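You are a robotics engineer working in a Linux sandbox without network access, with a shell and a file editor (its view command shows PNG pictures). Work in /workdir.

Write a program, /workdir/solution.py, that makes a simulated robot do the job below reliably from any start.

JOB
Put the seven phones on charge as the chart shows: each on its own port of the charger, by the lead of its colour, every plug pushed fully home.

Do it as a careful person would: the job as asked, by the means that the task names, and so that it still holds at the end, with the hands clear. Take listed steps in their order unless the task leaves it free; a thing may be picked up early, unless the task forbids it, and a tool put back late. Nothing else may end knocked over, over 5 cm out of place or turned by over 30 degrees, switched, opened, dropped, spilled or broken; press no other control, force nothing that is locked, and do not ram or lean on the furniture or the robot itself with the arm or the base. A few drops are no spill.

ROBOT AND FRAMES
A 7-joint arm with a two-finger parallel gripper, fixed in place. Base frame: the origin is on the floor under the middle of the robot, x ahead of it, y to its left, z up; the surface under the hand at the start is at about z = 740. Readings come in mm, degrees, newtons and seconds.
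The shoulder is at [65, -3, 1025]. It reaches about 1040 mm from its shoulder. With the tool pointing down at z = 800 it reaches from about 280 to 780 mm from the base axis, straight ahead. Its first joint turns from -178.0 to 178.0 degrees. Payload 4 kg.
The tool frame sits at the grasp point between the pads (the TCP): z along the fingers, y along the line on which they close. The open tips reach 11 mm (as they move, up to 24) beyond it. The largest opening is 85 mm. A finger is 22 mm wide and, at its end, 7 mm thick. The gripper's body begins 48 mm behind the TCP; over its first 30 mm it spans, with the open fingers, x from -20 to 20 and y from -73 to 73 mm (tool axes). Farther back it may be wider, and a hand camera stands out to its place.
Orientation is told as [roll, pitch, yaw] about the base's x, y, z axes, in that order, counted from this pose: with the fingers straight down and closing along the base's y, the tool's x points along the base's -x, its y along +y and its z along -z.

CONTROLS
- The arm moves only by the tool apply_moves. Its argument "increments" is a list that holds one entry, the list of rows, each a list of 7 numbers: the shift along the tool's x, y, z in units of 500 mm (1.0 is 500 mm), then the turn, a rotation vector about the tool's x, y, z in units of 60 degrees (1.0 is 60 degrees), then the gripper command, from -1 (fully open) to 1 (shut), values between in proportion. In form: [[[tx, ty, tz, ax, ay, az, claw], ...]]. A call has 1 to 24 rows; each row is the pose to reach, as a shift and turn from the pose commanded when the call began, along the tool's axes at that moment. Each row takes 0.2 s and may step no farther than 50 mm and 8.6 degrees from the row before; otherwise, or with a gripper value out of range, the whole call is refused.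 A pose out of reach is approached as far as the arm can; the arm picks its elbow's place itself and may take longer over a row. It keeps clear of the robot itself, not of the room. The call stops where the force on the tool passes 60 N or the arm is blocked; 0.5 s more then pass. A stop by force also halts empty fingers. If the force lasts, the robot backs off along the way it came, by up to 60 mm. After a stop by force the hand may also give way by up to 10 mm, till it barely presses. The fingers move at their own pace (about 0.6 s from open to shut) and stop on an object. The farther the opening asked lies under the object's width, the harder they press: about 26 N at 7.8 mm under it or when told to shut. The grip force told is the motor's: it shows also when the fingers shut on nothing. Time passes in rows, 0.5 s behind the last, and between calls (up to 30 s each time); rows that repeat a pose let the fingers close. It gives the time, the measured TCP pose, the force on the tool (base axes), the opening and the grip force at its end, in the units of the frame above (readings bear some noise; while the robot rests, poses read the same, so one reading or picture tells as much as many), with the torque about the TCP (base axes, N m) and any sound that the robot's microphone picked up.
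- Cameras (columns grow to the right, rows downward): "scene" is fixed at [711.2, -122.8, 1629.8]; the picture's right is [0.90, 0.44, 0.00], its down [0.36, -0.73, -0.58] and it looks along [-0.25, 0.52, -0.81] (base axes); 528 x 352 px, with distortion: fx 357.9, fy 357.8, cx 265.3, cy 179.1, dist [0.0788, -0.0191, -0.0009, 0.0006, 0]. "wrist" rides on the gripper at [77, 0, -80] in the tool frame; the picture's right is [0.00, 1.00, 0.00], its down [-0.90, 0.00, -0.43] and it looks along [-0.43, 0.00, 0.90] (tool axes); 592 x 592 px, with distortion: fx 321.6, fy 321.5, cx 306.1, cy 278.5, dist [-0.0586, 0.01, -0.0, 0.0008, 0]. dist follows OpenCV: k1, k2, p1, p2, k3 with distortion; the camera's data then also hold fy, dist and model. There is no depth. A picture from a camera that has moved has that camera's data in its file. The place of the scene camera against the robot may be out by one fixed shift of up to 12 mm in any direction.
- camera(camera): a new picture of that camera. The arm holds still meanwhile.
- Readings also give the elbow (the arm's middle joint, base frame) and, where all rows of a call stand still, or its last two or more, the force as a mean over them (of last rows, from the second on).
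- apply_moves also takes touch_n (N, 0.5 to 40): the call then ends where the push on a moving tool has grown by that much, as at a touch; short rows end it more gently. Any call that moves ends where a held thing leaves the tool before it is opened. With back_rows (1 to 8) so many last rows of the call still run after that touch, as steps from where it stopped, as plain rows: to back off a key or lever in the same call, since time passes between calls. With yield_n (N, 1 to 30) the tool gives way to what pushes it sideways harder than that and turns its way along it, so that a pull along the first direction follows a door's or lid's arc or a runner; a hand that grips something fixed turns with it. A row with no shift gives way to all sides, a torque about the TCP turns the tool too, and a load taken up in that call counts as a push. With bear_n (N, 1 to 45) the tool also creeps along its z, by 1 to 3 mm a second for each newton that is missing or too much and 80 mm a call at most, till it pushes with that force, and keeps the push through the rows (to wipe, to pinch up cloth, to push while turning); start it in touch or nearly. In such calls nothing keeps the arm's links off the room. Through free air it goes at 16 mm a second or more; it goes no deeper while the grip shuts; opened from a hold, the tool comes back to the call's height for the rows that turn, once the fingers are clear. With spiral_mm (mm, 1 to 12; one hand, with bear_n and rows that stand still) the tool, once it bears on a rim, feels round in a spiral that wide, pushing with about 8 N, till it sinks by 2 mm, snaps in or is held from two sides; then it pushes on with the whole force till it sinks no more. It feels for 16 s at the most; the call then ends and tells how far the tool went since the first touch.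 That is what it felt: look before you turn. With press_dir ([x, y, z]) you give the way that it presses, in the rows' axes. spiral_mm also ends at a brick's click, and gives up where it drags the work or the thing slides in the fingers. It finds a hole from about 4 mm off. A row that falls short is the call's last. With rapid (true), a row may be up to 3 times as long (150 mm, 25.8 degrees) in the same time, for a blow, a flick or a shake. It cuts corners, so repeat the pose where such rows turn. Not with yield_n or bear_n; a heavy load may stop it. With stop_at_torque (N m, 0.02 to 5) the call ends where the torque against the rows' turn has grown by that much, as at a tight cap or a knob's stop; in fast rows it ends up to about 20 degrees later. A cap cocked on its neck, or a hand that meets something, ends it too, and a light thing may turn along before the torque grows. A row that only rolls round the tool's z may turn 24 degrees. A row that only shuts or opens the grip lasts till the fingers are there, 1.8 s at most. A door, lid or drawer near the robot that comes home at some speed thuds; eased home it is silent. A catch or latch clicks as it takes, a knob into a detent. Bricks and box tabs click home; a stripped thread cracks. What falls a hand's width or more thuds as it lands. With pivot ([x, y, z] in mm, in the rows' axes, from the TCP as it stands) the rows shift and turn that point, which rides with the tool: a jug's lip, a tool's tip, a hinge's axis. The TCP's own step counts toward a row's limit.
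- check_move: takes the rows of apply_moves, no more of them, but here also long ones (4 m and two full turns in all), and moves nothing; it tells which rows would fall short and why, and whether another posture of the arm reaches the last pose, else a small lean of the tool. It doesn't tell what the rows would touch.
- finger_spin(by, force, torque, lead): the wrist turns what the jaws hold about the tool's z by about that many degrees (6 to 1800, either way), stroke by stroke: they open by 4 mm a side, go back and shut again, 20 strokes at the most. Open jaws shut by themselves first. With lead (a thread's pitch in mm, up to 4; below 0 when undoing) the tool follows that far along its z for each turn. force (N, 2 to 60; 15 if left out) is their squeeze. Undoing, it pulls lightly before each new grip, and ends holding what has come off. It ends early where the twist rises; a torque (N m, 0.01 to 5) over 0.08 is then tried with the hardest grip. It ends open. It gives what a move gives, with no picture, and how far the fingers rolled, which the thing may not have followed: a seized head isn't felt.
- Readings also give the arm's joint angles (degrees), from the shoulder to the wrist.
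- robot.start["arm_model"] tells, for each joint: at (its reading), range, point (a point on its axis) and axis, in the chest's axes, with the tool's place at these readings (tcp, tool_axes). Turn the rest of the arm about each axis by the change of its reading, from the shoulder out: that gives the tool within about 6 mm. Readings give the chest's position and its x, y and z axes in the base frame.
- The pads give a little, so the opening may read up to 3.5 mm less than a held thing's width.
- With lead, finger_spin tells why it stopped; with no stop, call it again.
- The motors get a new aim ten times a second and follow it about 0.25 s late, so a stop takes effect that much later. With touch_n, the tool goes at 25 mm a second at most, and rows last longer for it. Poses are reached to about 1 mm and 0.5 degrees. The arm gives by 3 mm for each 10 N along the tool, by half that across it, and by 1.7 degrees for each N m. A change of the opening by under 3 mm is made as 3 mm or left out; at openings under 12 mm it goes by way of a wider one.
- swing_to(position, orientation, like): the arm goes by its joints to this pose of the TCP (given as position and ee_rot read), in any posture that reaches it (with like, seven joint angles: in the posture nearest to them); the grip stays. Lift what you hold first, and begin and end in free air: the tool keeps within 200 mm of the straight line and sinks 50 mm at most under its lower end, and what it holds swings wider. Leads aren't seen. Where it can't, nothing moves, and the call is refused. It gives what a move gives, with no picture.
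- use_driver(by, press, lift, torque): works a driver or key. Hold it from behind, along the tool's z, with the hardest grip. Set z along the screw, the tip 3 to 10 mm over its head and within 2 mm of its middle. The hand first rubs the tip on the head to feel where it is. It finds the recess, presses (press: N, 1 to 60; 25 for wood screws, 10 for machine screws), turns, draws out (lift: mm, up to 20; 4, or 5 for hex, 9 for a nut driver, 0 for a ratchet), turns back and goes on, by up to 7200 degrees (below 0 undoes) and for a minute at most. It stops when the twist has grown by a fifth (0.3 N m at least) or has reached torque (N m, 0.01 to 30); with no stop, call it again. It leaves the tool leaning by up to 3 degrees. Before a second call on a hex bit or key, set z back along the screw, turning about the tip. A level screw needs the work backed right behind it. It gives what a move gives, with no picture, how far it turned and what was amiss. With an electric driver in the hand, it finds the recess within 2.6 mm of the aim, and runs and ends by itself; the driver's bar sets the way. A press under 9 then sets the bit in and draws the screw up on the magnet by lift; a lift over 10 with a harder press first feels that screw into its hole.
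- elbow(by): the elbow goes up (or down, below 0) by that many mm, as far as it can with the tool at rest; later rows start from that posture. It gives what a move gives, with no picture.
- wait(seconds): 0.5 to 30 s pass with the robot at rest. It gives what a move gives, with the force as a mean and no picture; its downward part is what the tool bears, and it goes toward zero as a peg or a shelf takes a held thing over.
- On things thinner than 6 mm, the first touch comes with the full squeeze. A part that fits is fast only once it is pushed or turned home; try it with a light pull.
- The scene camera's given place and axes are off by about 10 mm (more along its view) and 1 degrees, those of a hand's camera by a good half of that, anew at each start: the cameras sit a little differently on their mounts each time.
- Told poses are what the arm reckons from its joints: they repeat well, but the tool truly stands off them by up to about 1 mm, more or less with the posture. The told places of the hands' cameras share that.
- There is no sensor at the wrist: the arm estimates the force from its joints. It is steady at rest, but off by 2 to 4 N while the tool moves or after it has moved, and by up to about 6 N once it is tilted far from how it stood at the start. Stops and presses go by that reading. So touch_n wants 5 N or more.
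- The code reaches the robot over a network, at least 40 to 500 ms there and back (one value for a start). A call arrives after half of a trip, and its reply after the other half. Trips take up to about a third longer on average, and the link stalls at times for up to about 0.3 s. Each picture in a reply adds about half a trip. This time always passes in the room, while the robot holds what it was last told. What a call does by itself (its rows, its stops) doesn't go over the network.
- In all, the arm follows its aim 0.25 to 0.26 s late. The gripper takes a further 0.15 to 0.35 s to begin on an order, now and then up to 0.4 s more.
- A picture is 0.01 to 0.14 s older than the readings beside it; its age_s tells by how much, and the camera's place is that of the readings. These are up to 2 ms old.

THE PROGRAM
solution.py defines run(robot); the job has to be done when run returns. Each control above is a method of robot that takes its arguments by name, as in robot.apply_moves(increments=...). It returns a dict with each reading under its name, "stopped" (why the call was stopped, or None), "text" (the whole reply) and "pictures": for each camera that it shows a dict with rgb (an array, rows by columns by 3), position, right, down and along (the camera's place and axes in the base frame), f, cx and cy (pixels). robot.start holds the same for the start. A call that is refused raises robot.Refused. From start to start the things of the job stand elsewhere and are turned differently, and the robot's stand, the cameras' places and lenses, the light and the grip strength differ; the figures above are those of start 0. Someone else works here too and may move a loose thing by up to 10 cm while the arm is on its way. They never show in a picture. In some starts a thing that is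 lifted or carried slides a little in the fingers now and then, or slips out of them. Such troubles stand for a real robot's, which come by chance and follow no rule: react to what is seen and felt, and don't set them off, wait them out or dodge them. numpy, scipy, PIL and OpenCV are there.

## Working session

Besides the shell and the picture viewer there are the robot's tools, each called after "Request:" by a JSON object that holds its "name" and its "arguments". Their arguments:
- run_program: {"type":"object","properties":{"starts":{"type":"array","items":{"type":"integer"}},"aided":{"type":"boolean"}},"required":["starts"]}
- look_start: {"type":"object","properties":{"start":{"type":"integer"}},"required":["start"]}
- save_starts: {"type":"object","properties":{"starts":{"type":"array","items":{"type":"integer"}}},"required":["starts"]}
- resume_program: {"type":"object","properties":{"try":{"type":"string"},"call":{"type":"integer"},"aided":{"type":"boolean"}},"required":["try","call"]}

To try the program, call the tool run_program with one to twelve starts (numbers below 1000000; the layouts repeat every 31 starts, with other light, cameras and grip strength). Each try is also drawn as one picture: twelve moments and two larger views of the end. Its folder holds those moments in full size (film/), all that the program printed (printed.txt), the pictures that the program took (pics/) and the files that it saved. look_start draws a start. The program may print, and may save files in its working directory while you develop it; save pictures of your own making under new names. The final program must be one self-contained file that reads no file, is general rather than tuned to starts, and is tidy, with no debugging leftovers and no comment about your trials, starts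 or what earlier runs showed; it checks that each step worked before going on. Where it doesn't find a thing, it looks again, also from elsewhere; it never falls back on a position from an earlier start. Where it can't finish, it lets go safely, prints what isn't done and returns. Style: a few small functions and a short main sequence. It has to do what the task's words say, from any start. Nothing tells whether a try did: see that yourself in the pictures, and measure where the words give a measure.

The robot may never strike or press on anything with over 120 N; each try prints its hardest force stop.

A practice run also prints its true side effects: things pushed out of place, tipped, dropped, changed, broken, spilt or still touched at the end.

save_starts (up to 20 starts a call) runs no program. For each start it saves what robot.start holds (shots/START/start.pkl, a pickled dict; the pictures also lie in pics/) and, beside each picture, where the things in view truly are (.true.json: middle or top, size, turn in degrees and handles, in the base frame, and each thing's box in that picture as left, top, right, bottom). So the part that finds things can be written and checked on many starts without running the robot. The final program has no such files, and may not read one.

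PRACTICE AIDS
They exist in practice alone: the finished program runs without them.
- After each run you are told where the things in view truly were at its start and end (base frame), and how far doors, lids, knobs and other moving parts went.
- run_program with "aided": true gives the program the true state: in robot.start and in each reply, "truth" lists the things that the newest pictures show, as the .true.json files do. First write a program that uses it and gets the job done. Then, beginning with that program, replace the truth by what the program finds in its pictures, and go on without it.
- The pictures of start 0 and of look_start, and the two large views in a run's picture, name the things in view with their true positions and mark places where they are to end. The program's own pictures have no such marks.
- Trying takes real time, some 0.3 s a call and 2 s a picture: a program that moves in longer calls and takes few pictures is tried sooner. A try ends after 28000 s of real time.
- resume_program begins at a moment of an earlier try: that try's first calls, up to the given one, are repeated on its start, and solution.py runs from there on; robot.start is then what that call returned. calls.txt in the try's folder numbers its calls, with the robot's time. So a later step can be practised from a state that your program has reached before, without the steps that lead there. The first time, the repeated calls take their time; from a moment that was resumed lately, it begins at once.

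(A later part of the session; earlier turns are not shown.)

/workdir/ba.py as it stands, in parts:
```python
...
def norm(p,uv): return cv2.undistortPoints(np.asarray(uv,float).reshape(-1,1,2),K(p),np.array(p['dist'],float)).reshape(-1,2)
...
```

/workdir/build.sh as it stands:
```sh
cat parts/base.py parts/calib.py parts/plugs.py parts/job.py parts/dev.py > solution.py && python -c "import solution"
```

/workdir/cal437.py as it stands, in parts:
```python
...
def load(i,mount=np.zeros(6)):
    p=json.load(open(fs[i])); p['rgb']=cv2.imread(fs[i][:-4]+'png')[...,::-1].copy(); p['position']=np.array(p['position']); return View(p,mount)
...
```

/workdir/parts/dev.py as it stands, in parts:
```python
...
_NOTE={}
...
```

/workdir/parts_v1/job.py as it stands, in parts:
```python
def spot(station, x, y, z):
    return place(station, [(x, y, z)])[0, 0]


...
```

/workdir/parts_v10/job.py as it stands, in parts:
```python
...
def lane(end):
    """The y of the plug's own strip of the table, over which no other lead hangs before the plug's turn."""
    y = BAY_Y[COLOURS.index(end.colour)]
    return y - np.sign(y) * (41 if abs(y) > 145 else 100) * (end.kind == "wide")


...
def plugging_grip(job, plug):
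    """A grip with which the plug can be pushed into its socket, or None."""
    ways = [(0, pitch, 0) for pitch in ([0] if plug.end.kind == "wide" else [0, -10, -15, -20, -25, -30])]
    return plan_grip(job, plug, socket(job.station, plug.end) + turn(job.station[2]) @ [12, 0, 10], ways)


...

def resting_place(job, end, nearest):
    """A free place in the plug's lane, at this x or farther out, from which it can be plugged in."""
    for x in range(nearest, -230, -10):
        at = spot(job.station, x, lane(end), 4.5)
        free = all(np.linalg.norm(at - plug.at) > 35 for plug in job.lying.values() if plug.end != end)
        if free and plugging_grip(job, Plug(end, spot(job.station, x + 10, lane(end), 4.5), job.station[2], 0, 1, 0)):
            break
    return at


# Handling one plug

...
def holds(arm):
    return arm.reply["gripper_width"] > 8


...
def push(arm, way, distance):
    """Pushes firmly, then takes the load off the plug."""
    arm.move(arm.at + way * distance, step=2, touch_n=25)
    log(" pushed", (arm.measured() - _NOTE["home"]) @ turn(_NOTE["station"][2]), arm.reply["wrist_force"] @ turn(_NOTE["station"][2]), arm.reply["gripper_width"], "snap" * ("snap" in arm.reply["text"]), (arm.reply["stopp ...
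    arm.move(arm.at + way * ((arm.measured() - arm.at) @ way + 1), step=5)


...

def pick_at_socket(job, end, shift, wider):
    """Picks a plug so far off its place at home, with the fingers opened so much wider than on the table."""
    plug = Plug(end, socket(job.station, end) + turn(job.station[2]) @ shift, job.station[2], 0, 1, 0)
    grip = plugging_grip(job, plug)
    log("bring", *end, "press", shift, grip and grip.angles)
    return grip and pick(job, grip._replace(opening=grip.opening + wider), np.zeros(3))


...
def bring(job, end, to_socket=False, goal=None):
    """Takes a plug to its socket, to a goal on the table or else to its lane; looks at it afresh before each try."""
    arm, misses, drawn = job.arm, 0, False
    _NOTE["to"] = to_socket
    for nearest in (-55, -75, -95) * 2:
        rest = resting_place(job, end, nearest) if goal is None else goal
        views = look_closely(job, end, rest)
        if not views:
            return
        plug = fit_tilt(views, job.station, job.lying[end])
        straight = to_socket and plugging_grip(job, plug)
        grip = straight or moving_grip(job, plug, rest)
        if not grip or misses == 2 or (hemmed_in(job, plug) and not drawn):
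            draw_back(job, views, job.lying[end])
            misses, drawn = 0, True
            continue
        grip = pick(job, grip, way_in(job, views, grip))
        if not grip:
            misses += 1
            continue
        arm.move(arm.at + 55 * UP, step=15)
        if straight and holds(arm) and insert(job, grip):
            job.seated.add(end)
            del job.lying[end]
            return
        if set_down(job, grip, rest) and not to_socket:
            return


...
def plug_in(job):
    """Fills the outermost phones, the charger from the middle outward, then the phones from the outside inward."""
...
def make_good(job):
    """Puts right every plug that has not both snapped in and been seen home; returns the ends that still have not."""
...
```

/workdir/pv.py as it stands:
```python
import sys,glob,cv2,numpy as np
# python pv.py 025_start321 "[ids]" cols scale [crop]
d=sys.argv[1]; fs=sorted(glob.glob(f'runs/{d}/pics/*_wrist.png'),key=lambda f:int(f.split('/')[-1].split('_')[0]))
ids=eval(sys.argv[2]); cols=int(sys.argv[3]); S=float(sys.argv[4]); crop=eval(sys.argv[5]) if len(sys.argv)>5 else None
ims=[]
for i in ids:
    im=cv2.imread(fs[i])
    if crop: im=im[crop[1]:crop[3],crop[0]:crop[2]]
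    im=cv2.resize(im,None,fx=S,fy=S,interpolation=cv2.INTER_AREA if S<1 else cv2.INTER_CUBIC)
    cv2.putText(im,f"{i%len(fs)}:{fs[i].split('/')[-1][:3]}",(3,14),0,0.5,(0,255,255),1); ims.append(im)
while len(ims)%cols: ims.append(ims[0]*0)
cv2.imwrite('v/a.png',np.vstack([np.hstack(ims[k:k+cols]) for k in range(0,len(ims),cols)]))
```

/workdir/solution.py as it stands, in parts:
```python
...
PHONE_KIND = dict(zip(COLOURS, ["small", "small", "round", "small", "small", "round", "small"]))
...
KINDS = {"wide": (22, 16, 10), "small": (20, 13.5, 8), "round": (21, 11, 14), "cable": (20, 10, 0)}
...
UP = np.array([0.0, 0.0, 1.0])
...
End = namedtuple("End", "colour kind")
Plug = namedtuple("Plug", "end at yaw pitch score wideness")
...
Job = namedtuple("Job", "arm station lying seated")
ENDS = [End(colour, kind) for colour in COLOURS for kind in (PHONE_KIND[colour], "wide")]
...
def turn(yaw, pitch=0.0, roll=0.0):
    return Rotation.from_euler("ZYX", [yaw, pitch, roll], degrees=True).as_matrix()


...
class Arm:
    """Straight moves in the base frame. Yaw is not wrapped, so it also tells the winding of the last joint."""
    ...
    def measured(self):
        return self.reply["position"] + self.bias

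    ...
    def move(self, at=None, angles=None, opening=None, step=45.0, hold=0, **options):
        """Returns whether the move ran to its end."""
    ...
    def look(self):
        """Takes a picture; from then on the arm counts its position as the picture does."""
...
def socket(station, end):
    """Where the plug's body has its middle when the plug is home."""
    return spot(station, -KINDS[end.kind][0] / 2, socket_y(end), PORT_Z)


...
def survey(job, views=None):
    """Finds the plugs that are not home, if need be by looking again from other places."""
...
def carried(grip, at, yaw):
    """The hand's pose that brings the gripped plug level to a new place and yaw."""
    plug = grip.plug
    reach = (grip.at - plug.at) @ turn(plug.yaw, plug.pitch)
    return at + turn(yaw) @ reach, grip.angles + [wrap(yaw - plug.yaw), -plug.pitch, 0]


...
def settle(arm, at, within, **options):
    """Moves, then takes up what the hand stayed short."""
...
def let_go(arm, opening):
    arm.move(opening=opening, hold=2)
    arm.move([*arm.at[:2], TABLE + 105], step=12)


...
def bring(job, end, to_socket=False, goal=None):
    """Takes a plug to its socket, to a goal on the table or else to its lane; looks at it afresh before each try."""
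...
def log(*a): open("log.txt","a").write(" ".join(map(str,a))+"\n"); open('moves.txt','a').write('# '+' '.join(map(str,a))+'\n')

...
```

```bash
cd /workdir && awk 'NR>=484 && NR<=610 {printf "%s:%.1f%s ", $1, $2-p, ($4=="camera"?"C":""); } {p=$2}' runs/035_start437/calls.txt; echo; python - <<'EOF'
import pickle,numpy as np
np.set_printoptions(precision=2,suppress=True,linewidth=200)
R=pickle.load(open('ins.pkl','rb'))
print('pushes without a snap')
for i,r in enumerate(R):
    if r['push'] is not None and not r['snap']:
        nxt=[]
        for q in R[i+1:]:
            if q['aim']==1: break
            nxt.append('b' if q['push'] is None else ('S%.1f'%q['push'][0] if q['snap'] else 'n%.1f'%q['push'][0]))
        print(r['run'],*r['name'],r['aim'],'felt',r['felt'][0],round(r['ff'][0]-r['f0'][0],1),'push',r['push'],' '.join(nxt))
for kind in ('wide','small','round'):
    G=[r for r in R if r['name'][1]==kind and r['push'] is not None and r['snap']]
    print(kind,'good: felt x',np.percentile([r['felt'][0] for r in G],[1,10,50,90,99]),'dF',np.percentile([r['ff'][0]-r['f0'][0] for r in G],[1,10,50,90,99]),'push x',np.percentile([r['push'][0] for r in G],[0,1,10,50,90,99,100]))
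    G=[r for r in R if r['name'][1]==kind and not r['ent']]
    print('  blocked: x',np.percentile([r['felt'][0] for r in G],[1,10,50,90,99]))
EOF
```

```text
484:0.1C 485:2.1 486:1.0 487:2.0 488:1.4 489:1.0 490:0.8 491:1.9 492:1.4 493:2.6 494:1.6 495:0.1C 496:1.7 497:0.8 498:0.8 499:3.5 500:2.8 501:0.9 502:1.6 503:1.0 504:3.4 505:2.6 506:0.9 507:1.8 508:1.0 509:0.8 510:0.8 511:3.4 512:2.8 513:0.9 514:1.8 515:1.0 516:3.4 517:2.9 518:0.8 519:1.8 520:1.0 521:3.4 522:2.9 523:0.8 524:1.8 525:1.0 526:0.8 527:0.9 528:3.4 529:2.9 530:0.9 531:1.8 532:1.0 533:3.6 534:2.8 535:0.9 536:1.8 537:1.4 538:1.2 539:3.0 540:3.1 541:1.6 542:1.9 543:1.5 544:0.1C 545:1.7 546:0.1C 547:2.5 548:1.0 549:2.0 550:1.4 551:1.5 552:0.8 553:2.0 554:1.0 555:2.7 556:0.8 557:0.8 558:1.8 559:1.4 560:3.0 561:1.7 562:0.1C 563:1.4 564:2.5 565:1.2 566:1.0 567:3.5 568:2.8 569:1.8 570:1.0 571:1.0 572:0.9 573:0.8 574:2.7 575:0.9 576:1.0 577:0.8 578:0.8 579:3.4 580:2.8 581:1.2 582:2.0 583:1.0 584:0.9 585:0.8 586:3.4 587:2.8 588:1.0 589:2.0 590:1.2 591:0.8 592:3.4 593:2.8 594:1.0 595:2.1 596:1.0 597:0.8 598:3.4 599:2.8 600:1.0 601:2.1 602:1.4 603:1.2 604:3.0 605:2.7 606:1.6 607:1.7 608:1.6 609:0.1C 610:1.7 
pushes without a snap
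021:35 black small 1 felt 3.47 -3.2 push [ 0.06 -1.86 -2.44] n0.6 n0.8 n1.5 n5.4 n2.2 n5.5
021:35 black small 2 felt 3.89 1.5 push [ 0.56 -0.09 -2.24] n0.8 n1.5 n5.4 n2.2 n5.5
021:35 black small 3 felt 4.74 -0.6 push [ 0.77 -0.3   0.46] n1.5 n5.4 n2.2 n5.5
021:35 black small 4 felt 4.46 0.4 push [ 1.48 -1.29  1.76] n5.4 n2.2 n5.5
021:35 black small 5 felt 4.39 -0.8 push [ 5.44  0.54 -1.24] n2.2 n5.5
021:35 black small 6 felt 4.1 -0.5 push [ 2.18 -1.86 -1.14] n5.5
021:35 black small 7 felt 4.81 -2.0 push [ 5.51  0.19 -1.04] 
022:76 yellow wide 2 felt 0.94 -5.7 push [-7.56  0.51 -2.62] n-6.6 n-3.7 n-5.4 n-4.4 n-3.2
022:76 yellow wide 3 felt 2.84 -5.6 push [-6.56  0.31  0.78] n-3.7 n-5.4 n-4.4 n-3.2
022:76 yellow wide 4 felt 4.14 -2.6 push [-3.66 -0.08  5.18] n-5.4 n-4.4 n-3.2
022:76 yellow wide 5 felt 3.64 -1.5 push [-5.36  1.81 -0.82] n-4.4 n-3.2
022:76 yellow wide 6 felt 4.75 -1.8 push [-4.36 -0.58  0.08] n-3.2
022:76 yellow wide 7 felt 3.64 -0.7 push [-3.16  0.02 -0.62] 
023:108 white small 1 felt 3.53 -1.1 push [-3.34 -0.47 -0.64] b n-3.2 n-2.6 b n-1.9 n-2.0
023:108 white small 3 felt 4.31 -0.5 push [-3.19  0.66  1.26] n-2.6 b n-1.9 n-2.0
023:108 white small 4 felt 4.73 -1.4 push [-2.62  3.2   1.66] b n-1.9 n-2.0
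023:108 white small 6 felt 4.59 -0.3 push [-1.93 -0.34 -0.14] n-2.0
023:108 white small 7 felt 4.24 -2.0 push [-2.    0.02  0.66] 
023:108 white small 3 felt 4.03 -3.4 push [-2.63  1.14  1.83] n-1.9 n-6.2 n-0.4 n-0.2
023:108 white small 4 felt 4.45 0.1 push [-1.85  1.78  2.03] n-6.2 n-0.4 n-0.2
023:108 white small 5 felt 0.85 -6.6 push [-6.15  4.41 -1.57] n-0.4 n-0.2
023:108 white small 6 felt 4.59 -0.8 push [-0.37 -1.13 -0.77] n-0.2
023:108 white small 7 felt 7.06 -0.3 push [-0.16 -1.48 -2.37] 
023:108 white small 1 felt 3.42 -3.3 push [-4.29  1.18  0.95] n-3.7 n-3.1 n0.5 n-7.7 n-1.9 n-1.9
023:108 white small 2 felt 3.7 -3.5 push [-3.73 -1.08 -2.45] n-3.1 n0.5 n-7.7 n-1.9 n-1.9
023:108 white small 3 felt 4.34 -1.6 push [-3.09  0.68  1.85] n0.5 n-7.7 n-1.9 n-1.9
023:108 white small 4 felt 4.83 1.8 push [0.47 8.59 8.75] n-7.7 n-1.9 n-1.9
023:108 white small 5 felt -0.35 -4.2 push [-7.71 -4.46 -6.95] n-1.9 n-1.9
023:108 white small 6 felt 4.9 -1.3 push [-1.9  -1.65 -0.55] n-1.9
023:108 white small 7 felt 5.82 -4.7 push [-1.9  -1.23 -0.55] 
023:108 white small 3 felt 3.94 0.6 push [-3.77  1.49  0.63] n-3.1 n-2.8 n-2.9 n-2.1
023:108 white small 4 felt 4.15 -2.5 push [-3.13  2.55  3.13] n-2.8 n-2.9 n-2.1
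023:108 white small 5 felt 4.23 -3.0 push [-2.78  2.48  1.13] n-2.9 n-2.1
023:108 white small 6 felt 4.79 -2.7 push [-2.93 -0.49  0.83] n-2.1
023:108 white small 7 felt 4.65 -3.0 push [-2.15  0.71  1.43] 
023:108 white small 1 felt 3.82 -2.5 push [-3.47  0.95  0.68] b n-3.0 n-2.5 b n-2.2 n-5.6
023:108 white small 3 felt 3.96 -0.6 push [-3.05  2.51  0.78] n-2.5 b n-2.2 n-5.6
023:108 white small 4 felt 4.59 -1.6 push [-2.55  3.    2.98] b n-2.2 n-5.6
023:108 white small 6 felt 4.45 0.2 push [-2.21 -1.17  0.28] n-5.6
023:108 white small 7 felt 0.07 -7.0 push [-5.59  3.22 -1.32] 
023:108 white small 3 felt 3.57 -0.5 push [-3.57  1.38  0.25] n-3.2 b n-3.1 n-3.1
023:108 white small 4 felt 3.78 -3.3 push [-3.22  1.88  0.75] b n-3.1 n-3.1
023:108 white small 6 felt 4.56 -0.4 push [-3.09 -0.67  0.65] n-3.1
023:108 white small 7 felt 4.0 -2.8 push [-3.08  0.89  0.85] 
023:108 black small 1 felt 1.91 -7.1 push [-4.25 -0.92  0.11] b b n-5.0 n-4.2 n-3.5 n-8.1
023:108 black small 4 felt 2.55 -5.0 push [-4.96 -0.77  1.21] n-4.2 n-3.5 n-8.1
023:108 black small 5 felt 2.91 -4.6 push [-4.17  1.42  0.31] n-3.5 n-8.1
023:108 black small 6 felt 3.82 -2.1 push [-3.55 -2.05 -0.49] n-8.1
023:108 black small 7 felt -0.56 -2.1 push [-8.07 -0.2  -0.29] 
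023:108 black small 3 felt 2.27 -5.5 push [-4.39 -0.67  1.  ] n-4.2 n-4.0 n-3.7 n-8.1
023:108 black small 4 felt 2.35 -4.0 push [-4.24 -0.24  1.7 ] n-4.0 n-3.7 n-8.1
023:108 black small 5 felt 3.41 -3.1 push [-3.95  2.73  1.2 ] n-3.7 n-8.1
023:108 black small 6 felt 3.4 -1.1 push [-3.68 -1.66 -0.4 ] n-8.1
023:108 black small 7 felt -1.12 -2.2 push [-8.06 -0.51 -0.6 ] 
023:108 black small 3 felt 1.95 -6.7 push [-5.55 -0.07  0.87] n-4.4 b n-3.6 n-3.1
023:108 black small 4 felt 2.87 -3.4 push [-4.42 -0.64  2.57] b n-3.6 n-3.1
023:108 black small 6 felt 3.72 -4.4 push [-3.65 -1.56 -1.93] n-3.1
023:108 black small 7 felt -0.88 -0.8 push [-3.08 -1.85 -1.03] 
023:108 black small 6 felt 1.8 -6.8 push [-4.78 -1.84 -0.54] n-5.7
023:108 black small 7 felt 1.31 -1.2 push [-5.7  -1.48  0.36] 
023:108 black small 2 felt 2.33 -6.1 push [-4.47 -1.34 -1.82] n-5.1 n-4.0 b n-3.3 n-7.7
023:108 black small 3 felt 2.27 -6.9 push [-5.09  1.42  0.78] n-4.0 b n-3.3 n-7.7
023:108 black small 4 felt 3.04 -3.7 push [-4.04 -0.64  1.88] b n-3.3 n-7.7
023:108 black small 6 felt 3.89 -2.8 push [-3.34 -1.63 -1.02] n-7.7
023:108 black small 7 felt -0.63 -2.5 push [-7.71 -0.06 -1.32] 
023:108 black small 2 felt 2.11 -3.5 push [-3.84 -0.25 -0.91] n-4.2 n-3.6 n-3.1 n-2.1 n-1.4
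023:108 black small 3 felt 3.03 -3.2 push [-4.2   0.39 -1.01] n-3.6 n-3.1 n-2.1 n-1.4
023:108 black small 4 felt 3.66 -2.3 push [-3.56 -1.1   2.99] n-3.1 n-2.1 n-1.4
023:108 black small 5 felt 4.45 -1.7 push [-3.06  1.09 -0.01] n-2.1 n-1.4
023:108 black small 6 felt 4.51 -1.5 push [-2.15 -1.53  0.29] n-1.4
023:108 black small 7 felt 4.37 -0.8 push [-1.37  0.1   0.59] 
023:108 white wide 3 felt 2.54 -4.4 push [-6.47  0.32  1.87] n-5.8 b b n-10.4
023:108 white wide 4 felt 3.46 -3.5 push [-5.76  0.32  2.47] b b n-10.4
023:108 white wide 7 felt -1.35 -1.0 push [-10.36   0.69  -0.23] 
023:108 white wide 3 felt 2.81 -6.2 push [-6.48  0.53  1.52] n-5.8 b b n-10.7
023:108 white wide 4 felt 3.66 -4.1 push [-5.78  0.52  2.22] b b n-10.7
023:108 white wide 7 felt -1.08 -0.7 push [-10.73   0.26   0.22] 
023:108 white wide 2 felt 4.74 5.4 push [-3.7   0.63 -3.97] n1.0 n2.5 n-0.5 n0.8 n1.4
023:108 white wide 3 felt 4.95 0.1 push [1.04 1.67 2.23] n2.5 n-0.5 n0.8 n1.4
023:108 white wide 4 felt 4.6 -0.5 push [2.45 1.38 3.33] n-0.5 n0.8 n1.4
023:108 white wide 5 felt 4.46 -0.1 push [-0.52  2.1  -0.07] n0.8 n1.4
023:108 white wide 6 felt 4.95 -1.6 push [ 0.82 -0.09  0.63] n1.4
023:108 white wide 7 felt 3.96 -0.1 push [1.39 0.47 0.23] 
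023:108 black small 1 felt 2.46 -3.7 push [-3.21 -0.76 -0.09] b n-3.6 n-3.0 b n-2.1 n-7.2
023:108 black small 3 felt 3.31 -3.5 push [-3.56 -1.12  0.21] n-3.0 b n-2.1 n-7.2
023:108 black small 4 felt 4.3 -0.6 push [-2.99 -0.41  2.41] b n-2.1 n-7.2
023:108 black small 6 felt 4.08 -2.2 push [-2.15 -1.83 -0.19] n-7.2
023:108 black small 7 felt 0.41 -1.0 push [-7.24 -0.54 -1.69] 
023:108 black small 3 felt 2.19 -6.4 push [-4.32 -0.81  1.41] n-5.0 n-3.8 b n-8.5
023:108 black small 4 felt 2.34 -5.0 push [-5.03 -0.94  1.71] n-3.8 b n-8.5
023:108 black small 5 felt 3.12 -1.6 push [-3.75  0.75  1.21] b n-8.5
023:108 black small 7 felt -1.06 -0.3 push [-8.49 -0.72 -0.59] 
023:108 black small 3 felt 1.42 -6.6 push [-5.17 -0.64  0.36] b b n-5.3 n-6.0
023:108 black small 6 felt 1.62 -7.1 push [-5.32 -1.91  0.06] n-6.0
023:108 black small 7 felt 1.56 -1.8 push [-6.02 -0.35 -0.24] 
023:108 black small 3 felt 2.02 -5.0 push [-5.06 -0.42  1.24] n-4.1 b n-3.6 n-7.9
023:108 black small 4 felt 3.01 -5.6 push [-4.14  0.21  1.84] b n-3.6 n-7.9
023:108 black small 6 felt 3.78 -1.6 push [-3.58 -2.34 -0.16] n-7.9
023:108 black small 7 felt -0.74 -2.1 push [-7.89 -1.4  -1.36] 
023:108 black small 3 felt 2.13 -5.2 push [-4.95 -0.2   0.95] n-4.2 b n-3.9 n-8.5
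023:108 black small 4 felt 3.11 -3.2 push [-4.18 -0.98  1.55] b n-3.9 n-8.5
023:108 black small 6 felt 3.75 -2.1 push [-3.9  -1.83 -0.35] n-8.5
023:108 black small 7 felt -1.55 -0.3 push [-8.49 -1.04 -2.25] 
023:108 black small 4 felt 2.24 -4.2 push [-5.27 -0.54  1.71] b n-4.5 n-8.0
023:108 black small 6 felt 2.8 -4.5 push [-4.49 -1.89 -1.59] n-8.0
023:108 black small 7 felt -1.65 1.8 push [-7.96 -1.52 -1.49] 
023:108 green round 2 felt 4.11 -3.5 push [-2.18  0.63 -0.58] n-1.4 n4.9 n-1.2 n-1.1 n-0.3
023:108 green round 3 felt 4.32 0.1 push [-1.41 -0.43  0.62] n4.9 n-1.2 n-1.1 n-0.3
023:108 green round 4 felt 4.96 0.4 push [ 4.89 -0.24  2.72] n-1.2 n-1.1 n-0.3
023:108 green round 5 felt 4.89 -1.3 push [-1.19  2.33  0.02] n-1.1 n-0.3
023:108 green round 6 felt 4.39 -2.8 push [-1.06 -1.21  0.22] n-0.3
023:108 green round 7 felt 4.25 -1.8 push [-0.28 -0.15  0.62] 
023:108 green round 3 felt 4.0 -1.3 push [-3.99  0.11  1.7 ] n-3.4 b b n-16.2
023:108 green round 4 felt 4.21 1.6 push [-3.36 -0.95  2.1 ] b b n-16.2
023:108 green round 7 felt -3.07 4.4 push [-16.22   0.65  -0.4 ] 
023:108 green round 1 felt 3.05 -4.3 push [-3.88  0.56 -0.08] b n-2.7 n-1.6 b b n-15.1
023:108 green round 3 felt 4.6 -0.9 push [-2.68 -0.23  1.02] n-1.6 b b n-15.1
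023:108 green round 4 felt 4.25 0.3 push [-1.62  0.12  2.02] b b n-15.1
023:108 green round 7 felt -1.77 0.0 push [-15.06   0.17  -1.48] 
023:108 green round 3 felt 4.67 -1.9 push [-4.3   0.14  2.19] b b b n-16.5
023:108 green round 7 felt -3.46 4.3 push [-16.47   0.32   0.09] 
023:108 green round 2 felt 3.71 -1.1 push [-3.22 -0.15  0.1 ] n-2.3 n-1.4 b b n-14.8
023:108 green round 3 felt 4.98 0.4 push [-2.3   0.62  0.5 ] n-1.4 b b n-14.8
023:108 green round 4 felt 3.64 -0.4 push [-1.45  0.05  1.9 ] b b n-14.8
023:108 green round 7 felt -1.38 -1.6 push [-14.82  -0.25  -1.3 ] 
023:108 green round 1 felt 4.06 -2.8 push [-4.07 -0.09  0.07] b b n-3.0 n-1.6 b n-0.6
023:108 green round 4 felt 4.42 -0.5 push [-3.01 -0.03  1.47] n-1.6 b n-0.6
023:108 green round 5 felt 5.62 1.4 push [-1.59  0.96  0.77] b n-0.6
023:108 green round 7 felt 4.34 -2.0 push [-0.6   0.11  1.17] 
023:108 orange small 3 felt 2.39 -5.6 push [-4.4   0.02  1.2 ] n-3.4 b b n-8.2
023:108 orange small 4 felt 3.88 -1.8 push [-3.42 -0.27  2.4 ] b b n-8.2
023:108 orange small 7 felt -0.93 -1.3 push [-8.22  0.32  0.  ] 
024:208 white small 1 felt 3.42 -2.7 push [-3.59  0.41 -0.47] n-2.6 S3.7
024:208 white small 2 felt 3.99 -2.0 push [-2.6   0.55 -0.07] S3.7
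024:210 white wide 1 felt 0.62 -6.7 push [ 3.    0.32 -1.97] n3.4 n3.8 n4.0 n3.5 n3.5 n3.6
024:210 white wide 2 felt 4.3 -0.3 push [ 3.35  0.11 -1.87] n3.8 n4.0 n3.5 n3.5 n3.6
024:210 white wide 3 felt 4.37 0.8 push [3.84 0.61 1.83] n4.0 n3.5 n3.5 n3.6
024:210 white wide 4 felt 4.86 0.3 push [3.99 0.04 2.13] n3.5 n3.5 n3.6
024:210 white wide 5 felt 4.58 0.4 push [ 3.49  1.52 -1.57] n3.5 n3.6
024:210 white wide 6 felt 4.72 0.8 push [ 3.49 -0.74 -0.47] n3.6
024:210 white wide 7 felt 4.37 -1.8 push [ 3.56 -0.1  -0.07] 
033:346 red small 1 felt 2.08 -3.5 push [-1.9   2.92 -3.82] n-1.9 n-1.3 n4.8 n-1.4 n-1.0 n-1.1
033:346 red small 2 felt 3.35 0.1 push [-1.9   3.06 -3.52] n-1.3 n4.8 n-1.4 n-1.0 n-1.1
033:346 red small 3 felt 5.19 -0.7 push [-1.32  0.8   0.38] n4.8 n-1.4 n-1.0 n-1.1
033:346 red small 4 felt 4.7 -0.3 push [4.83 0.47 4.38] n-1.4 n-1.0 n-1.1
033:346 red small 5 felt 4.06 -0.2 push [-1.4   2.14 -1.82] n-1.0 n-1.1
033:346 red small 6 felt 4.28 0.5 push [-0.97 -0.26 -1.52] n-1.1
033:346 red small 7 felt 4.84 -0.5 push [-1.11  1.44 -1.42] 
033:350 blue small 1 felt 2.55 -4.5 push [ 0.56  1.72 -2.67] n3.7 n0.6 n1.4 n2.5 n4.4 n4.6
033:350 blue small 2 felt 3.89 -1.0 push [ 3.67 -0.26 -3.17] n0.6 n1.4 n2.5 n4.4 n4.6
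033:350 blue small 3 felt 4.11 0.1 push [ 0.63  1.51 -0.27] n1.4 n2.5 n4.4 n4.6
033:350 blue small 4 felt 4.46 1.4 push [1.41 1.3  1.73] n2.5 n4.4 n4.6
033:350 blue small 5 felt 4.18 -1.3 push [ 2.48  2.78 -1.07] n4.4 n4.6
033:350 blue small 6 felt 4.39 -1.8 push [ 4.38 -0.4  -2.27] n4.6
033:350 blue small 7 felt 4.74 -0.3 push [ 4.59  0.37 -2.17] 
034:346 white wide 2 felt 0.42 -6.4 push [-4.99 -0.78 -3.44] S3.4
034:355 white small 2 felt 1.1 -4.5 push [-5.8   2.27 -2.74] S1.4
034:356 blue small 1 felt 2.4 -3.9 push [-5.03  1.42 -0.76] S2.0
wide good: felt x [2.04 2.57 3.11 3.57 4.07] dF [-6.74 -5.38 -4.03 -2.61 -1.46] push x [0.07 0.54 1.17 1.94 2.84 3.52 4.12]
  blocked: x [-8.82 -3.02  0.4   2.33  3.13]
small good: felt x [1.91 2.61 3.18 3.71 4.24] dF [-6.22 -5.17 -3.46 -1.91 -0.66] push x [-0.08  0.51  1.19  2.18  3.38  4.27  4.83]
  blocked: x [-4.04 -3.04 -0.64  2.48  4.1 ]
round good: felt x [3.22 3.64 4.1  4.55 4.96] dF [-4.26 -3.21 -1.41 -0.2   0.49] push x [0.66 0.77 1.57 2.35 3.77 4.56 5.25]
  blocked: x [-4.52 -4.43 -3.32 -1.46 -1.4 ]
```

```bash
cd /workdir && cp parts/dev.py dev437.py && cat > /tmp/probe.py <<'EOF'

def insert(job, grip):
    arm, axes, (_, width, tip) = job.arm, turn(job.station[2]), KINDS[grip.plug.end.kind]
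    home, angles = carried(grip, socket(job.station, grip.plug.end), job.station[2])
    before = home + axes @ [-tip - 14, 0, 1]
    arm.move(before + 21 * UP, angles, step=20)
    arm.move(before, step=5, touch_n=8)
    arm.look()
    for z, far in ((-3.5, 7), (-0.5, 22)):
        settle(arm, home + axes @ [-tip - 2, 0, z], 0.6, step=3, touch_n=8)
        out = []
        for k in range(far + 2):
            arm.move(arm.at + axes[:, 0], step=0.5)
            out.append(f"{k - 1}:{(arm.measured() - home) @ axes[:, 0] + tip:.1f}/{-(arm.reply['wrist_force'] @ axes[:, 0]):.0f}" + "*" * ("snap" in arm.reply["text"]))
            if "snap" in arm.reply["text"]: break
        print(grip.plug.end.colour, grip.plug.end.kind, z, " ".join(out))
        if z < -1: arm.move(home + axes @ [-tip - 5, 0, z], step=3)
    arm.move(arm.at + axes[:, 0] * ((arm.measured() - arm.at) @ axes[:, 0] + 1), step=5)
    let_go(arm, width + 5)
    return True

_r0 = _resume
def _resume(robot):
    arm = Arm(robot)
    arm.mount = np.array([-6.848, 3.158, 1.671, -0.062, -0.068, -0.126])
    station = np.array([496.3, 412.2, 45.1])
    job = Job(arm, station, {}, {ENDS[0], ENDS[-2], End("blue", "wide"), End("yellow", "wide")})
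    _NOTE.update(station=station, mount=arm.mount)
    survey(job)
    for end in (End("red", "wide"), End("white", "wide"), End("red", "small"), End("yellow", "round"), End("blue", "small")):
        bring(job, end, True)
EOF
sh build.sh; cat /tmp/probe.py >> solution.py; python -c "import solution"
```

```text
(no output)
```

Request:
{"name": "resume_program", "arguments": {"try": "035_start437", "call": 400}}

```text
start 437: the program ran to its end; ended at 983 s after 284 calls; force stops 0; side effects: none; picture: runs/039_start437/film.png
truly, at the start (base frame, mm): white phone lead middle [76.0, 572.0, 742.0]; wide white plug middle [177.0, 608.0, 744.0], turned -59.0 degrees; red phone lead middle [225.0, 444.0, 742.0]; wide red plug middle [274.0, 540.0, 744.0], turned -15.0 degrees; small red plug middle [231.0, 551.0, 744.0], turned -15.0 degrees; yellow phone lead middle [299.0, 375.0, 742.0]; wide yellow plug middle [346.0, 472.0, 744.0], turned -14.0 degrees; round yellow plug middle [304.0, 486.0, 744.0], turned -14.0 degrees; blue phone lead middle [365.0, 294.0, 742.0]; wide blue plug middle [425.0, 383.0, 744.0], turned -23.0 degrees; small blue plug middle [385.0, 400.0, 744.0], turned -23.0 degrees; orange phone lead middle [331.0, 251.0, 744.0]; wide orange plug middle [424.0, 304.0, 745.0], turned -77.0 degrees; small orange plug middle [442.0, 253.0, 745.0], turned -78.0 degrees; green phone lead middle [512.0, 154.0, 742.0]; wide green plug middle [554.0, 245.0, 744.0], turned -22.0 degrees
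truly, at the end (base frame, mm): white phone lead middle [277.0, 527.0, 768.0]; wide white plug middle [433.0, 463.0, 777.0], turned -45.0 degrees; small white plug middle [214.0, 683.0, 777.0], turned -45.0 degrees; red phone lead middle [270.0, 491.0, 758.0]; wide red plug middle [418.0, 457.0, 749.0], turned -94.0 degrees; small red plug middle [272.0, 624.0, 777.0], turned -43.0 degrees; yellow phone lead middle [332.0, 429.0, 759.0]; wide yellow plug middle [471.0, 425.0, 778.0], turned -46.0 degrees; round yellow plug middle [332.0, 569.0, 777.0], turned -45.0 degrees; blue phone lead middle [369.0, 385.0, 757.0]; wide blue plug middle [491.0, 406.0, 777.0], turned -45.0 degrees; small blue plug middle [388.0, 508.0, 777.0], turned -45.0 degrees; orange phone lead middle [449.0, 237.0, 743.0]; wide orange plug middle [491.0, 343.0, 744.0], turned -42.0 degrees; small orange plug middle [560.0, 273.0, 744.0], turned -55.0 degrees; green phone lead middle [519.0, 170.0, 742.0]
red wide -3.5 -1:-3.8/12 0:-3.8/14 1:-3.6/15 2:-3.6/18 3:-3.5/19 4:-3.4/21 5:-3.3/23 6:-3.3/24 7:-3.2/26
red wide -0.5 -1:-3.6/10 0:-3.6/13 1:-3.4/15 2:-3.5/15 3:-3.3/17 4:-3.2/18 5:-3.3/20 6:-3.2/21 7:-2.9/24 8:-2.8/26 9:-2.7/28 10:-2.6/31 11:-2.6/32 12:-2.6/31 13:-2.4/32 14:-2.4/32 15:-2.1/32 16:-2.1/32 17:-1.9/32 18:-1.9/32 19:-1.7/33 20:-1.6/33 21:-1.4/33 22:-1.4/33
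white wide -3.5 -1:-0.7/-0 0:0.8/0 1:1.4/-0 2:1.8/1 3:1.9/3 4:2.0/4 5:2.2/6 6:2.2/9 7:2.4/10
white wide -0.5 -1:-0.9/1 0:0.0/1 1:1.2/1 2:1.7/1 3:2.5/3 4:2.8/4 5:3.8/5 6:4.2/7 7:4.6/8 8:4.6/8 9:4.9/10 10:5.6/9 11:5.8/11 12:6.6/13 13:6.7/14 14:7.1/15 15:7.2/16 16:11.3/11*
red small -3.5 -1:-1.3/-0 0:-0.1/-1 1:1.1/-1 2:2.2/-1 3:3.1/-1 4:3.7/0 5:4.2/2 6:4.3/4 7:4.4/6
red small -0.5 -1:-1.1/-1 0:-0.0/-1 1:1.0/-1 2:2.0/-1 3:2.4/-1 4:3.1/0 5:4.2/2 6:4.3/2 7:4.9/4 8:5.2/7 9:5.2/7 10:6.4/9 11:6.5/10 12:7.0/12 13:7.7/12 14:10.1/9*
yellow round -3.5 -1:-1.4/-0 0:-0.1/-0 1:0.8/0 2:2.4/-0 3:2.5/2 4:2.5/2 5:2.7/5 6:2.7/7 7:2.8/9
yellow round -0.5 -1:-1.1/0 0:-0.6/0 1:1.0/0 2:2.0/0 3:2.9/1 4:4.0/1 5:5.1/2 6:5.6/2 7:5.9/3 8:6.8/3 9:8.0/3 10:8.0/3 11:9.5/3 12:10.2/5 13:10.3/6 14:10.8/7 15:11.0/8 16:12.1/10 17:12.2/10 18:12.7/11 19:15.2/8*
blue small -3.5 -1:-0.8/-1 0:0.2/-1 1:0.8/-1 2:1.7/0 3:2.9/1 4:2.9/3 5:3.1/5 6:3.2/7 7:3.2/9
blue small -0.5 -1:-0.9/1 0:0.4/1 1:1.2/1 2:2.1/1 3:2.5/3 4:3.5/4 5:4.0/5 6:4.0/5 7:4.3/7 8:4.4/8 9:4.7/9 10:5.6/10 11:5.9/10 12:6.6/12 13:9.2/9*
```

```bash
cd /workdir && head -60 runs/039_start437/moves.txt | sed -e 's/ T\[[^]]*\]//' -e 's/ J\[[^]]*\]//' | grep -v seen | sed -n 9,36p | cut -c1-150; python pv.py 039_start437 "[4,5,6,7]" 4 1.3 "(156,160,456,480)"
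```

```text
# bring red wide True [-314.    0.    0.]
9 t639.9 n15 [269.7, 559.4, 838.0] [0.3, -0.1, 45.8] F[-0.2, -2.0, 0.3] w85.1 g0.0 [] {}
10 PIC 4 _resume/bring/look_closely
11 t642.4 n3 [318.5, 510.7, 838.1] [0.2, -0.1, 45.9] F[0.5, 0.6, 0.0] w85.1 g0.2 [] {}
12 PIC 5 bring/look_closely/look_from_aside
#  tilt [ 0.  0. -1.  1.] -1 1.2
#  way [0. 0. 0.] 0.003 0.003
13 t645.1 n3 [267.8, 559.1, 837.6] [0.2, 0.1, 47.0] F[0.0, -0.6, 2.6] w0.0 g20.4 [] {}
14 t646.1 n2 [267.8, 559.4, 810.6] [0.2, 0.1, 47.0] F[0.5, -1.0, 0.9] w0.0 g20.0 [] {}
15 t648.1 n6 [268.3, 559.9, 775.2] [0.1, 0.1, 47.0] F[0.6, -0.4, 0.6] w0.0 g20.3 [] {'touch_n': 10}
16 t649.4 n1 [268.2, 559.9, 775.2] [0.1, 0.1, 47.0] F[0.6, -0.4, 0.7] w24.0 g0.1 ['mean force: [0.59, -0.38, 0.67]'] {}
17 t650.4 n2 [267.7, 559.6, 768.0] [0.1, 0.2, 47.0] F[1.5, 0.2, -0.1] w24.0 g0.0 [] {'touch_n': 8}
#  lower 0 [ 0.22 -0.46 -0.51]
18 t651.2 n1 [267.9, 559.8, 768.5] [0.2, 0.1, 47.0] F[1.6, 0.3, -0.1] w24.0 g0.1 ['mean force: [1.57, 0.17, -0.09]'] {'touch_n': 8}
#  down [ 0.42 -0.26 -0.01] [1.6, 0.3, -0.1]
19 t653.1 n4 [267.9, 560.0, 768.8] [0.2, 0.0, 47.0] F[0.9, -0.1, 2.1] w16.7 g25.1 ['mean force: [1.24, 0.33, 0.77]'] {}
#  shut [ 0.42 -0.06  0.29] 16.7 25.1
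20 t654.6 n4 [267.9, 559.1, 823.4] [0.2, 0.1, 47.0] F[-0.2, -1.5, 0.7] w16.7 g24.8 [] {}
21 t657.5 n11 [432.8, 423.0, 823.4] [0.2, 0.1, 45.2] F[-1.7, -0.5, 0.0] w16.7 g25.4 [] {}
22 t659.1 n5 [432.5, 423.0, 802.2] [0.2, 0.1, 45.1] F[-0.9, 0.0, 1.2] w16.5 g24.6 [] {'touch_n': 8}
23 PIC 6 _resume/bring/insert
24 t661.0 n5 [439.3, 430.2, 797.8] [0.1, 0.4, 45.0] F[-4.0, -4.6, 3.0] w16.5 g24.4 [] {'touch_n': 8}
25 t661.8 n1 [439.3, 430.4, 797.8] [0.1, 0.6, 44.9] F[-5.1, -6.2, 2.3] w16.5 g24.9 [] {}
26 t662.6 n1 [439.4, 430.8, 798.0] [0.1, 0.8, 44.7] F[-6.4, -8.3, 2.8] w16.5 g25.1 [] {}
27 t663.6 n2 [439.4, 431.0, 797.9] [0.1, 0.9, 44.6] F[-7.9, -9.3, 3.4] w16.5 g24.5 [] {}
28 t664.6 n2 [439.4, 431.1, 797.9] [0.1, 1.1, 44.6] F[-9.2, -10.5, 3.8] w16.5 g25.4 [] {}
29 t665.6 n2 [439.5, 431.2, 798.0] [0.2, 1.2, 44.6] F[-10.4, -11.2, 3.2] w16.5 g24.4 [] {}
30 t666.6 n2 [439.2, 431.6, 797.7] [0.1, 1.4, 44.4] F[-12.1, -13.3, 4.8] w16.5 g25.2 [] {}
```

View /workdir/v/a.png

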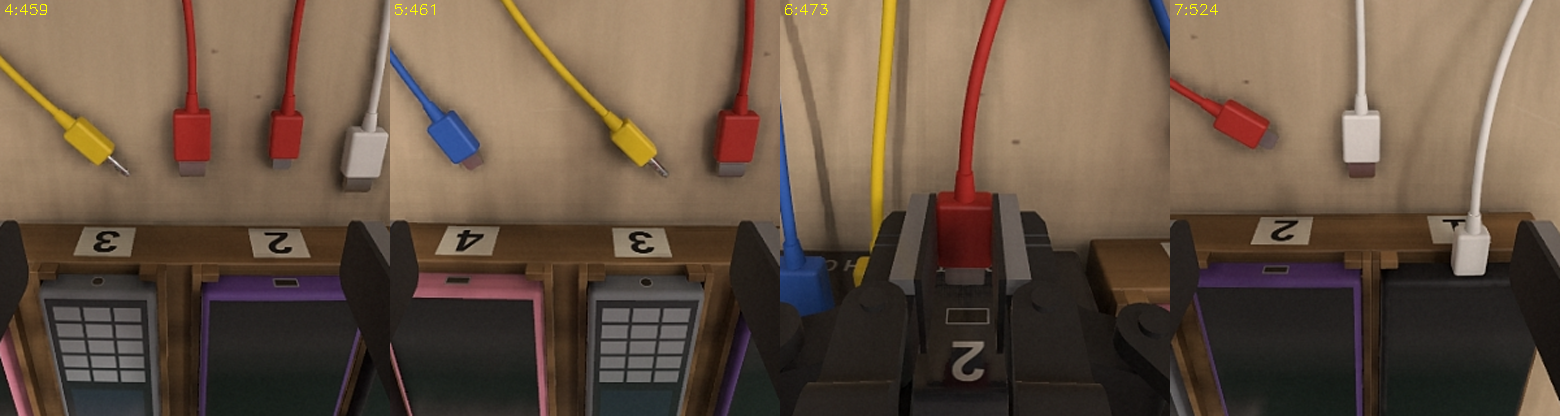

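```bash
cd /workdir; sed -e 's/ T\[[^]]*\]//' -e 's/ J\[[^]]*\]//' runs/039_start437/moves.txt | awk '$1>=35 && $1<=43 || $1==50 || $1==58 || $1==62' | cut -c1-170; python - <<'EOF'
import pickle,numpy as np
np.set_printoptions(precision=2,suppress=True,linewidth=200)
R=pickle.load(open('ins.pkl','rb'))
for r in R:
    if r['name'][1]=='wide' and not r['run'].startswith('023:108') and r['aim']<=3 and not r['ent'] and r['felt'][0]<-1.5: print(r['run'],r['name'][0],r['aim'],r['felt'])
EOF
```

```text
35 t671.7 n2 [439.2, 432.1, 797.2] [0.1, 2.0, 44.2] F[-18.1, -18.1, 6.2] w16.5 g24.9 [] {}
36 t674.0 n5 [439.4, 429.1, 798.0] [0.2, 0.1, 45.1] F[0.7, -0.7, 0.4] w16.5 g24.7 [] {}
37 t675.1 n2 [439.4, 430.1, 799.8] [0.2, 0.4, 45.0] F[-2.8, -3.3, 0.3] w16.5 g24.9 [] {'touch_n': 8}
38 t675.9 n1 [439.8, 430.3, 800.6] [0.3, 0.6, 45.0] F[-3.8, -3.9, -0.6] w16.5 g25.3 [] {}
39 t676.7 n1 [439.9, 430.6, 801.0] [0.2, 0.8, 44.9] F[-5.2, -5.9, -0.4] w16.5 g24.4 [] {}
40 t677.9 n2 [439.9, 430.8, 801.1] [0.2, 1.0, 44.8] F[-6.7, -7.9, 0.4] w16.5 g24.8 [] {}
41 t678.9 n2 [439.9, 430.9, 801.0] [0.2, 1.1, 44.7] F[-8.8, -9.0, 1.0] w16.5 g25.3 [] {}
42 t679.9 n2 [440.0, 431.0, 801.0] [0.2, 1.2, 44.6] F[-10.6, -10.1, 1.8] w16.5 g25.0 [] {}
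43 t680.9 n2 [439.9, 431.0, 800.9] [0.2, 1.2, 44.6] F[-10.6, -10.2, 1.5] w16.5 g24.8 [] {}
50 t688.0 n2 [439.9, 432.1, 799.7] [0.2, 2.3, 44.2] F[-20.9, -19.2, 4.5] w16.5 g25.0 [] {}
58 t696.1 n2 [440.0, 433.1, 799.3] [0.5, 3.7, 43.8] F[-21.9, -23.7, 3.6] w16.5 g24.8 [] {}
62 t700.2 n2 [439.6, 434.2, 799.5] [0.7, 4.4, 43.7] F[-22.2, -24.4, 4.0] w16.5 g25.2 [] {}
021:32 red 1 [-4.53  0.31 -0.98]
022:75 white 1 [-1.71  0.93 -1.  ]
033:345 orange 1 [-4.24 -0.36 -1.26]
033:352 black 1 [-10.68  -0.95   1.65]
```

```bash
cd /workdir && python - <<'EOF'
import pickle,collections
R=pickle.load(open('ins.pkl','rb'))
print(sorted(collections.Counter((r['name'][1],r['aim']) for r in R if r['push'] is not None and r['snap'] and r['aim']>1).items()))
p='parts/job.py'; s=open(p).read()
old=s[s.index('def insert(job, grip):'):s.index('def pick_at_socket')]
new='''def enters(arm, way):
    """Feels forward with the held plug: a tip on the rim stops the hand, a tip in the socket keeps giving way."""
    if not (holds(arm) and arm.move(arm.at + 6.5 * way, step=0.5, touch_n=8)):
        return False
    reached = arm.measured()
    arm.move(arm.at + 6 * way, step=1)
    log(" gave", round((reached - _NOTE["home"]) @ way, 1), round((arm.measured() - reached) @ way, 2), round(arm.reply["wrist_force"] @ way, 1))
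    return (arm.measured() - reached) @ way > 1.3


def insert(job, grip):
    """Takes the held plug to its socket, feels for the opening and pushes it home. Returns whether it snapped in.

    A firm push that misses shifts the plug in the fingers, so one grip is good for two of them at most.
    """
    arm, axes, (_, width, tip) = job.arm, turn(job.station[2]), KINDS[grip.plug.end.kind]
    home, angles = carried(grip, socket(job.station, grip.plug.end), job.station[2])
    before = home + axes @ [-tip - 14, 0, 1]
    if not (arm.move(before + 21 * UP, angles, step=20) and holds(arm)):
        return False
    arm.move(before, step=5, touch_n=8)
    _NOTE.update(grip=tuple(grip[:3]), plug=(tuple(grip.plug.end), *grip.plug[1:]), home=home)
    arm.look()
    snaps, pushes, way = arm.snaps, 0, axes[:, 0]
    aims = [(0, -0.5), (0, -2), (0, 1), (0, 2.5), (1.3, -0.5), (-1.3, -0.5), (0, -0.5)]
    for number, (y, z) in enumerate(aims, 1):
        settle(arm, home + axes @ [-tip - 2, y, z], 0.6, step=3, touch_n=8)
        log(" lined", (arm.measured() - home) @ axes - [0, y, z - 0.5])
        entered = enters(arm, way)
        log(" felt", entered, (arm.measured() - home) @ axes + [tip, 0, 0], arm.reply["wrist_force"] @ axes)
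        if entered or (number == len(aims) and holds(arm)):
            push(arm, way, (home - arm.at) @ way + 14.5)
            pushes += 1
        if arm.snaps > snaps:
            let_go(arm, width + 5)
            return True
        if not holds(arm):
            return False
        arm.move(home + axes @ [-tip - 8, y, z], step=3)
        if pushes == 2:
            break
    arm.move(before, step=3)
    arm.move(before + 21 * UP, step=10)
    return False


'''
s=s.replace(old,new)
old=s[s.index('def resting_place'):s.index('# Handling one plug')]
new='''def resting_place(job, end, nearest, y=None):
    """A free place in the plug's lane (or at this y), at this x or farther out, from which it can be plugged in."""
    y = lane(end) if y is None else y
    for x in range(nearest, -230, -10):
        at = spot(job.station, x, y, 4.5)
        free = all(np.linalg.norm(at - plug.at) > 35 for plug in job.lying.values() if plug.end != end)
        if free and plugging_grip(job, Plug(end, spot(job.station, x + 10, y, 4.5), job.station[2], 0, 1, 0)):
            break
    return at


'''
s=s.replace(old,new)
old='''        if straight and holds(arm) and insert(job, grip):
            job.seated.add(end)
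            del job.lying[end]
            return
'''
new='''        if straight and holds(arm):
            if insert(job, grip):
                job.seated.add(end)
                del job.lying[end]
                return
            if end.kind == "wide" and End(end.colour, PHONE_KIND[end.colour]) in job.lying:
                # The lead's other end has been dragged into this plug's lane.
                rest = resting_place(job, end, nearest, np.copysign(85, lane(end)))
'''
assert old in s; s=s.replace(old,new)
open(p,'w').write(s)
EOF
cat > /tmp/probe.py <<'EOF'

_insert, _tried = insert, set()
def insert(job, grip):
    if grip.plug.end not in _tried:
        _tried.add(grip.plug.end)
        off = {"red": (0, 0, 7), "green": (0, 0, 7), "orange": (0, 0, 2.2), "yellow": (0, 0, -2.2), "blue": (0, 0, 2.5), "black": (0, 0, 0), "white": (0, 0, 2.5)}[grip.plug.end.colour]
        log("offset", off)
        grip = grip._replace(at=grip.at + off)
    return _insert(job, grip)

def _resume(robot):
    arm = Arm(robot)
    arm.mount = np.array([-6.848, 3.158, 1.671, -0.062, -0.068, -0.126])
    station = np.array([496.3, 412.2, 45.1])
    job = Job(arm, station, {}, {ENDS[0], ENDS[-2], End("blue", "wide"), End("yellow", "wide")})
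    _NOTE.update(station=station, mount=arm.mount)
    log("station", station)
    survey(job)
    plug_in(job)
    print(make_good(job))
EOF
sh build.sh; cat /tmp/probe.py >> solution.py; python -c "import solution"
```

```text
[(('small', 2), 3), (('small', 3), 6), (('wide', 2), 9), (('wide', 3), 7), (('wide', 4), 1)]
```

Request:
{"name": "resume_program", "arguments": {"try": "035_start437", "call": 400}}

```text
start 437: the program ran to its end; ended at 1488 s after 549 calls; force stops 0; side effects: none; picture: runs/040_start437/film.png
truly, at the start (base frame, mm): white phone lead middle [76.0, 572.0, 742.0]; wide white plug middle [177.0, 608.0, 744.0], turned -59.0 degrees; red phone lead middle [225.0, 444.0, 742.0]; wide red plug middle [274.0, 540.0, 744.0], turned -15.0 degrees; small red plug middle [231.0, 551.0, 744.0], turned -15.0 degrees; yellow phone lead middle [299.0, 375.0, 742.0]; wide yellow plug middle [346.0, 472.0, 744.0], turned -14.0 degrees; round yellow plug middle [304.0, 486.0, 744.0], turned -14.0 degrees; blue phone lead middle [365.0, 294.0, 742.0]; wide blue plug middle [425.0, 383.0, 744.0], turned -23.0 degrees; small blue plug middle [385.0, 400.0, 744.0], turned -23.0 degrees; orange phone lead middle [331.0, 251.0, 744.0]; wide orange plug middle [424.0, 304.0, 745.0], turned -77.0 degrees; small orange plug middle [442.0, 253.0, 745.0], turned -78.0 degrees; green phone lead middle [512.0, 154.0, 742.0]; wide green plug middle [554.0, 245.0, 744.0], turned -22.0 degrees
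truly, at the end (base frame, mm): white phone lead middle [277.0, 527.0, 765.0]; wide white plug middle [433.0, 463.0, 777.0], turned -46.0 degrees; small white plug middle [214.0, 682.0, 777.0], turned -44.0 degrees; red phone lead middle [307.0, 473.0, 760.0]; wide red plug middle [453.0, 444.0, 777.0], turned -45.0 degrees; small red plug middle [272.0, 624.0, 777.0], turned -45.0 degrees; yellow phone lead middle [334.0, 428.0, 758.0]; wide yellow plug middle [472.0, 425.0, 777.0], turned -45.0 degrees; round yellow plug middle [333.0, 568.0, 777.0], turned -44.0 degrees; blue phone lead middle [369.0, 385.0, 757.0]; wide blue plug middle [491.0, 406.0, 777.0], turned -45.0 degrees; small blue plug middle [388.0, 508.0, 777.0], turned -45.0 degrees; orange phone lead middle [476.0, 276.0, 758.0]; wide orange plug middle [510.0, 387.0, 777.0], turned -45.0 degrees; small orange plug middle [593.0, 303.0, 777.0], turned -45.0 degrees; green phone lead middle [514.0, 244.0, 759.0]
[]
```

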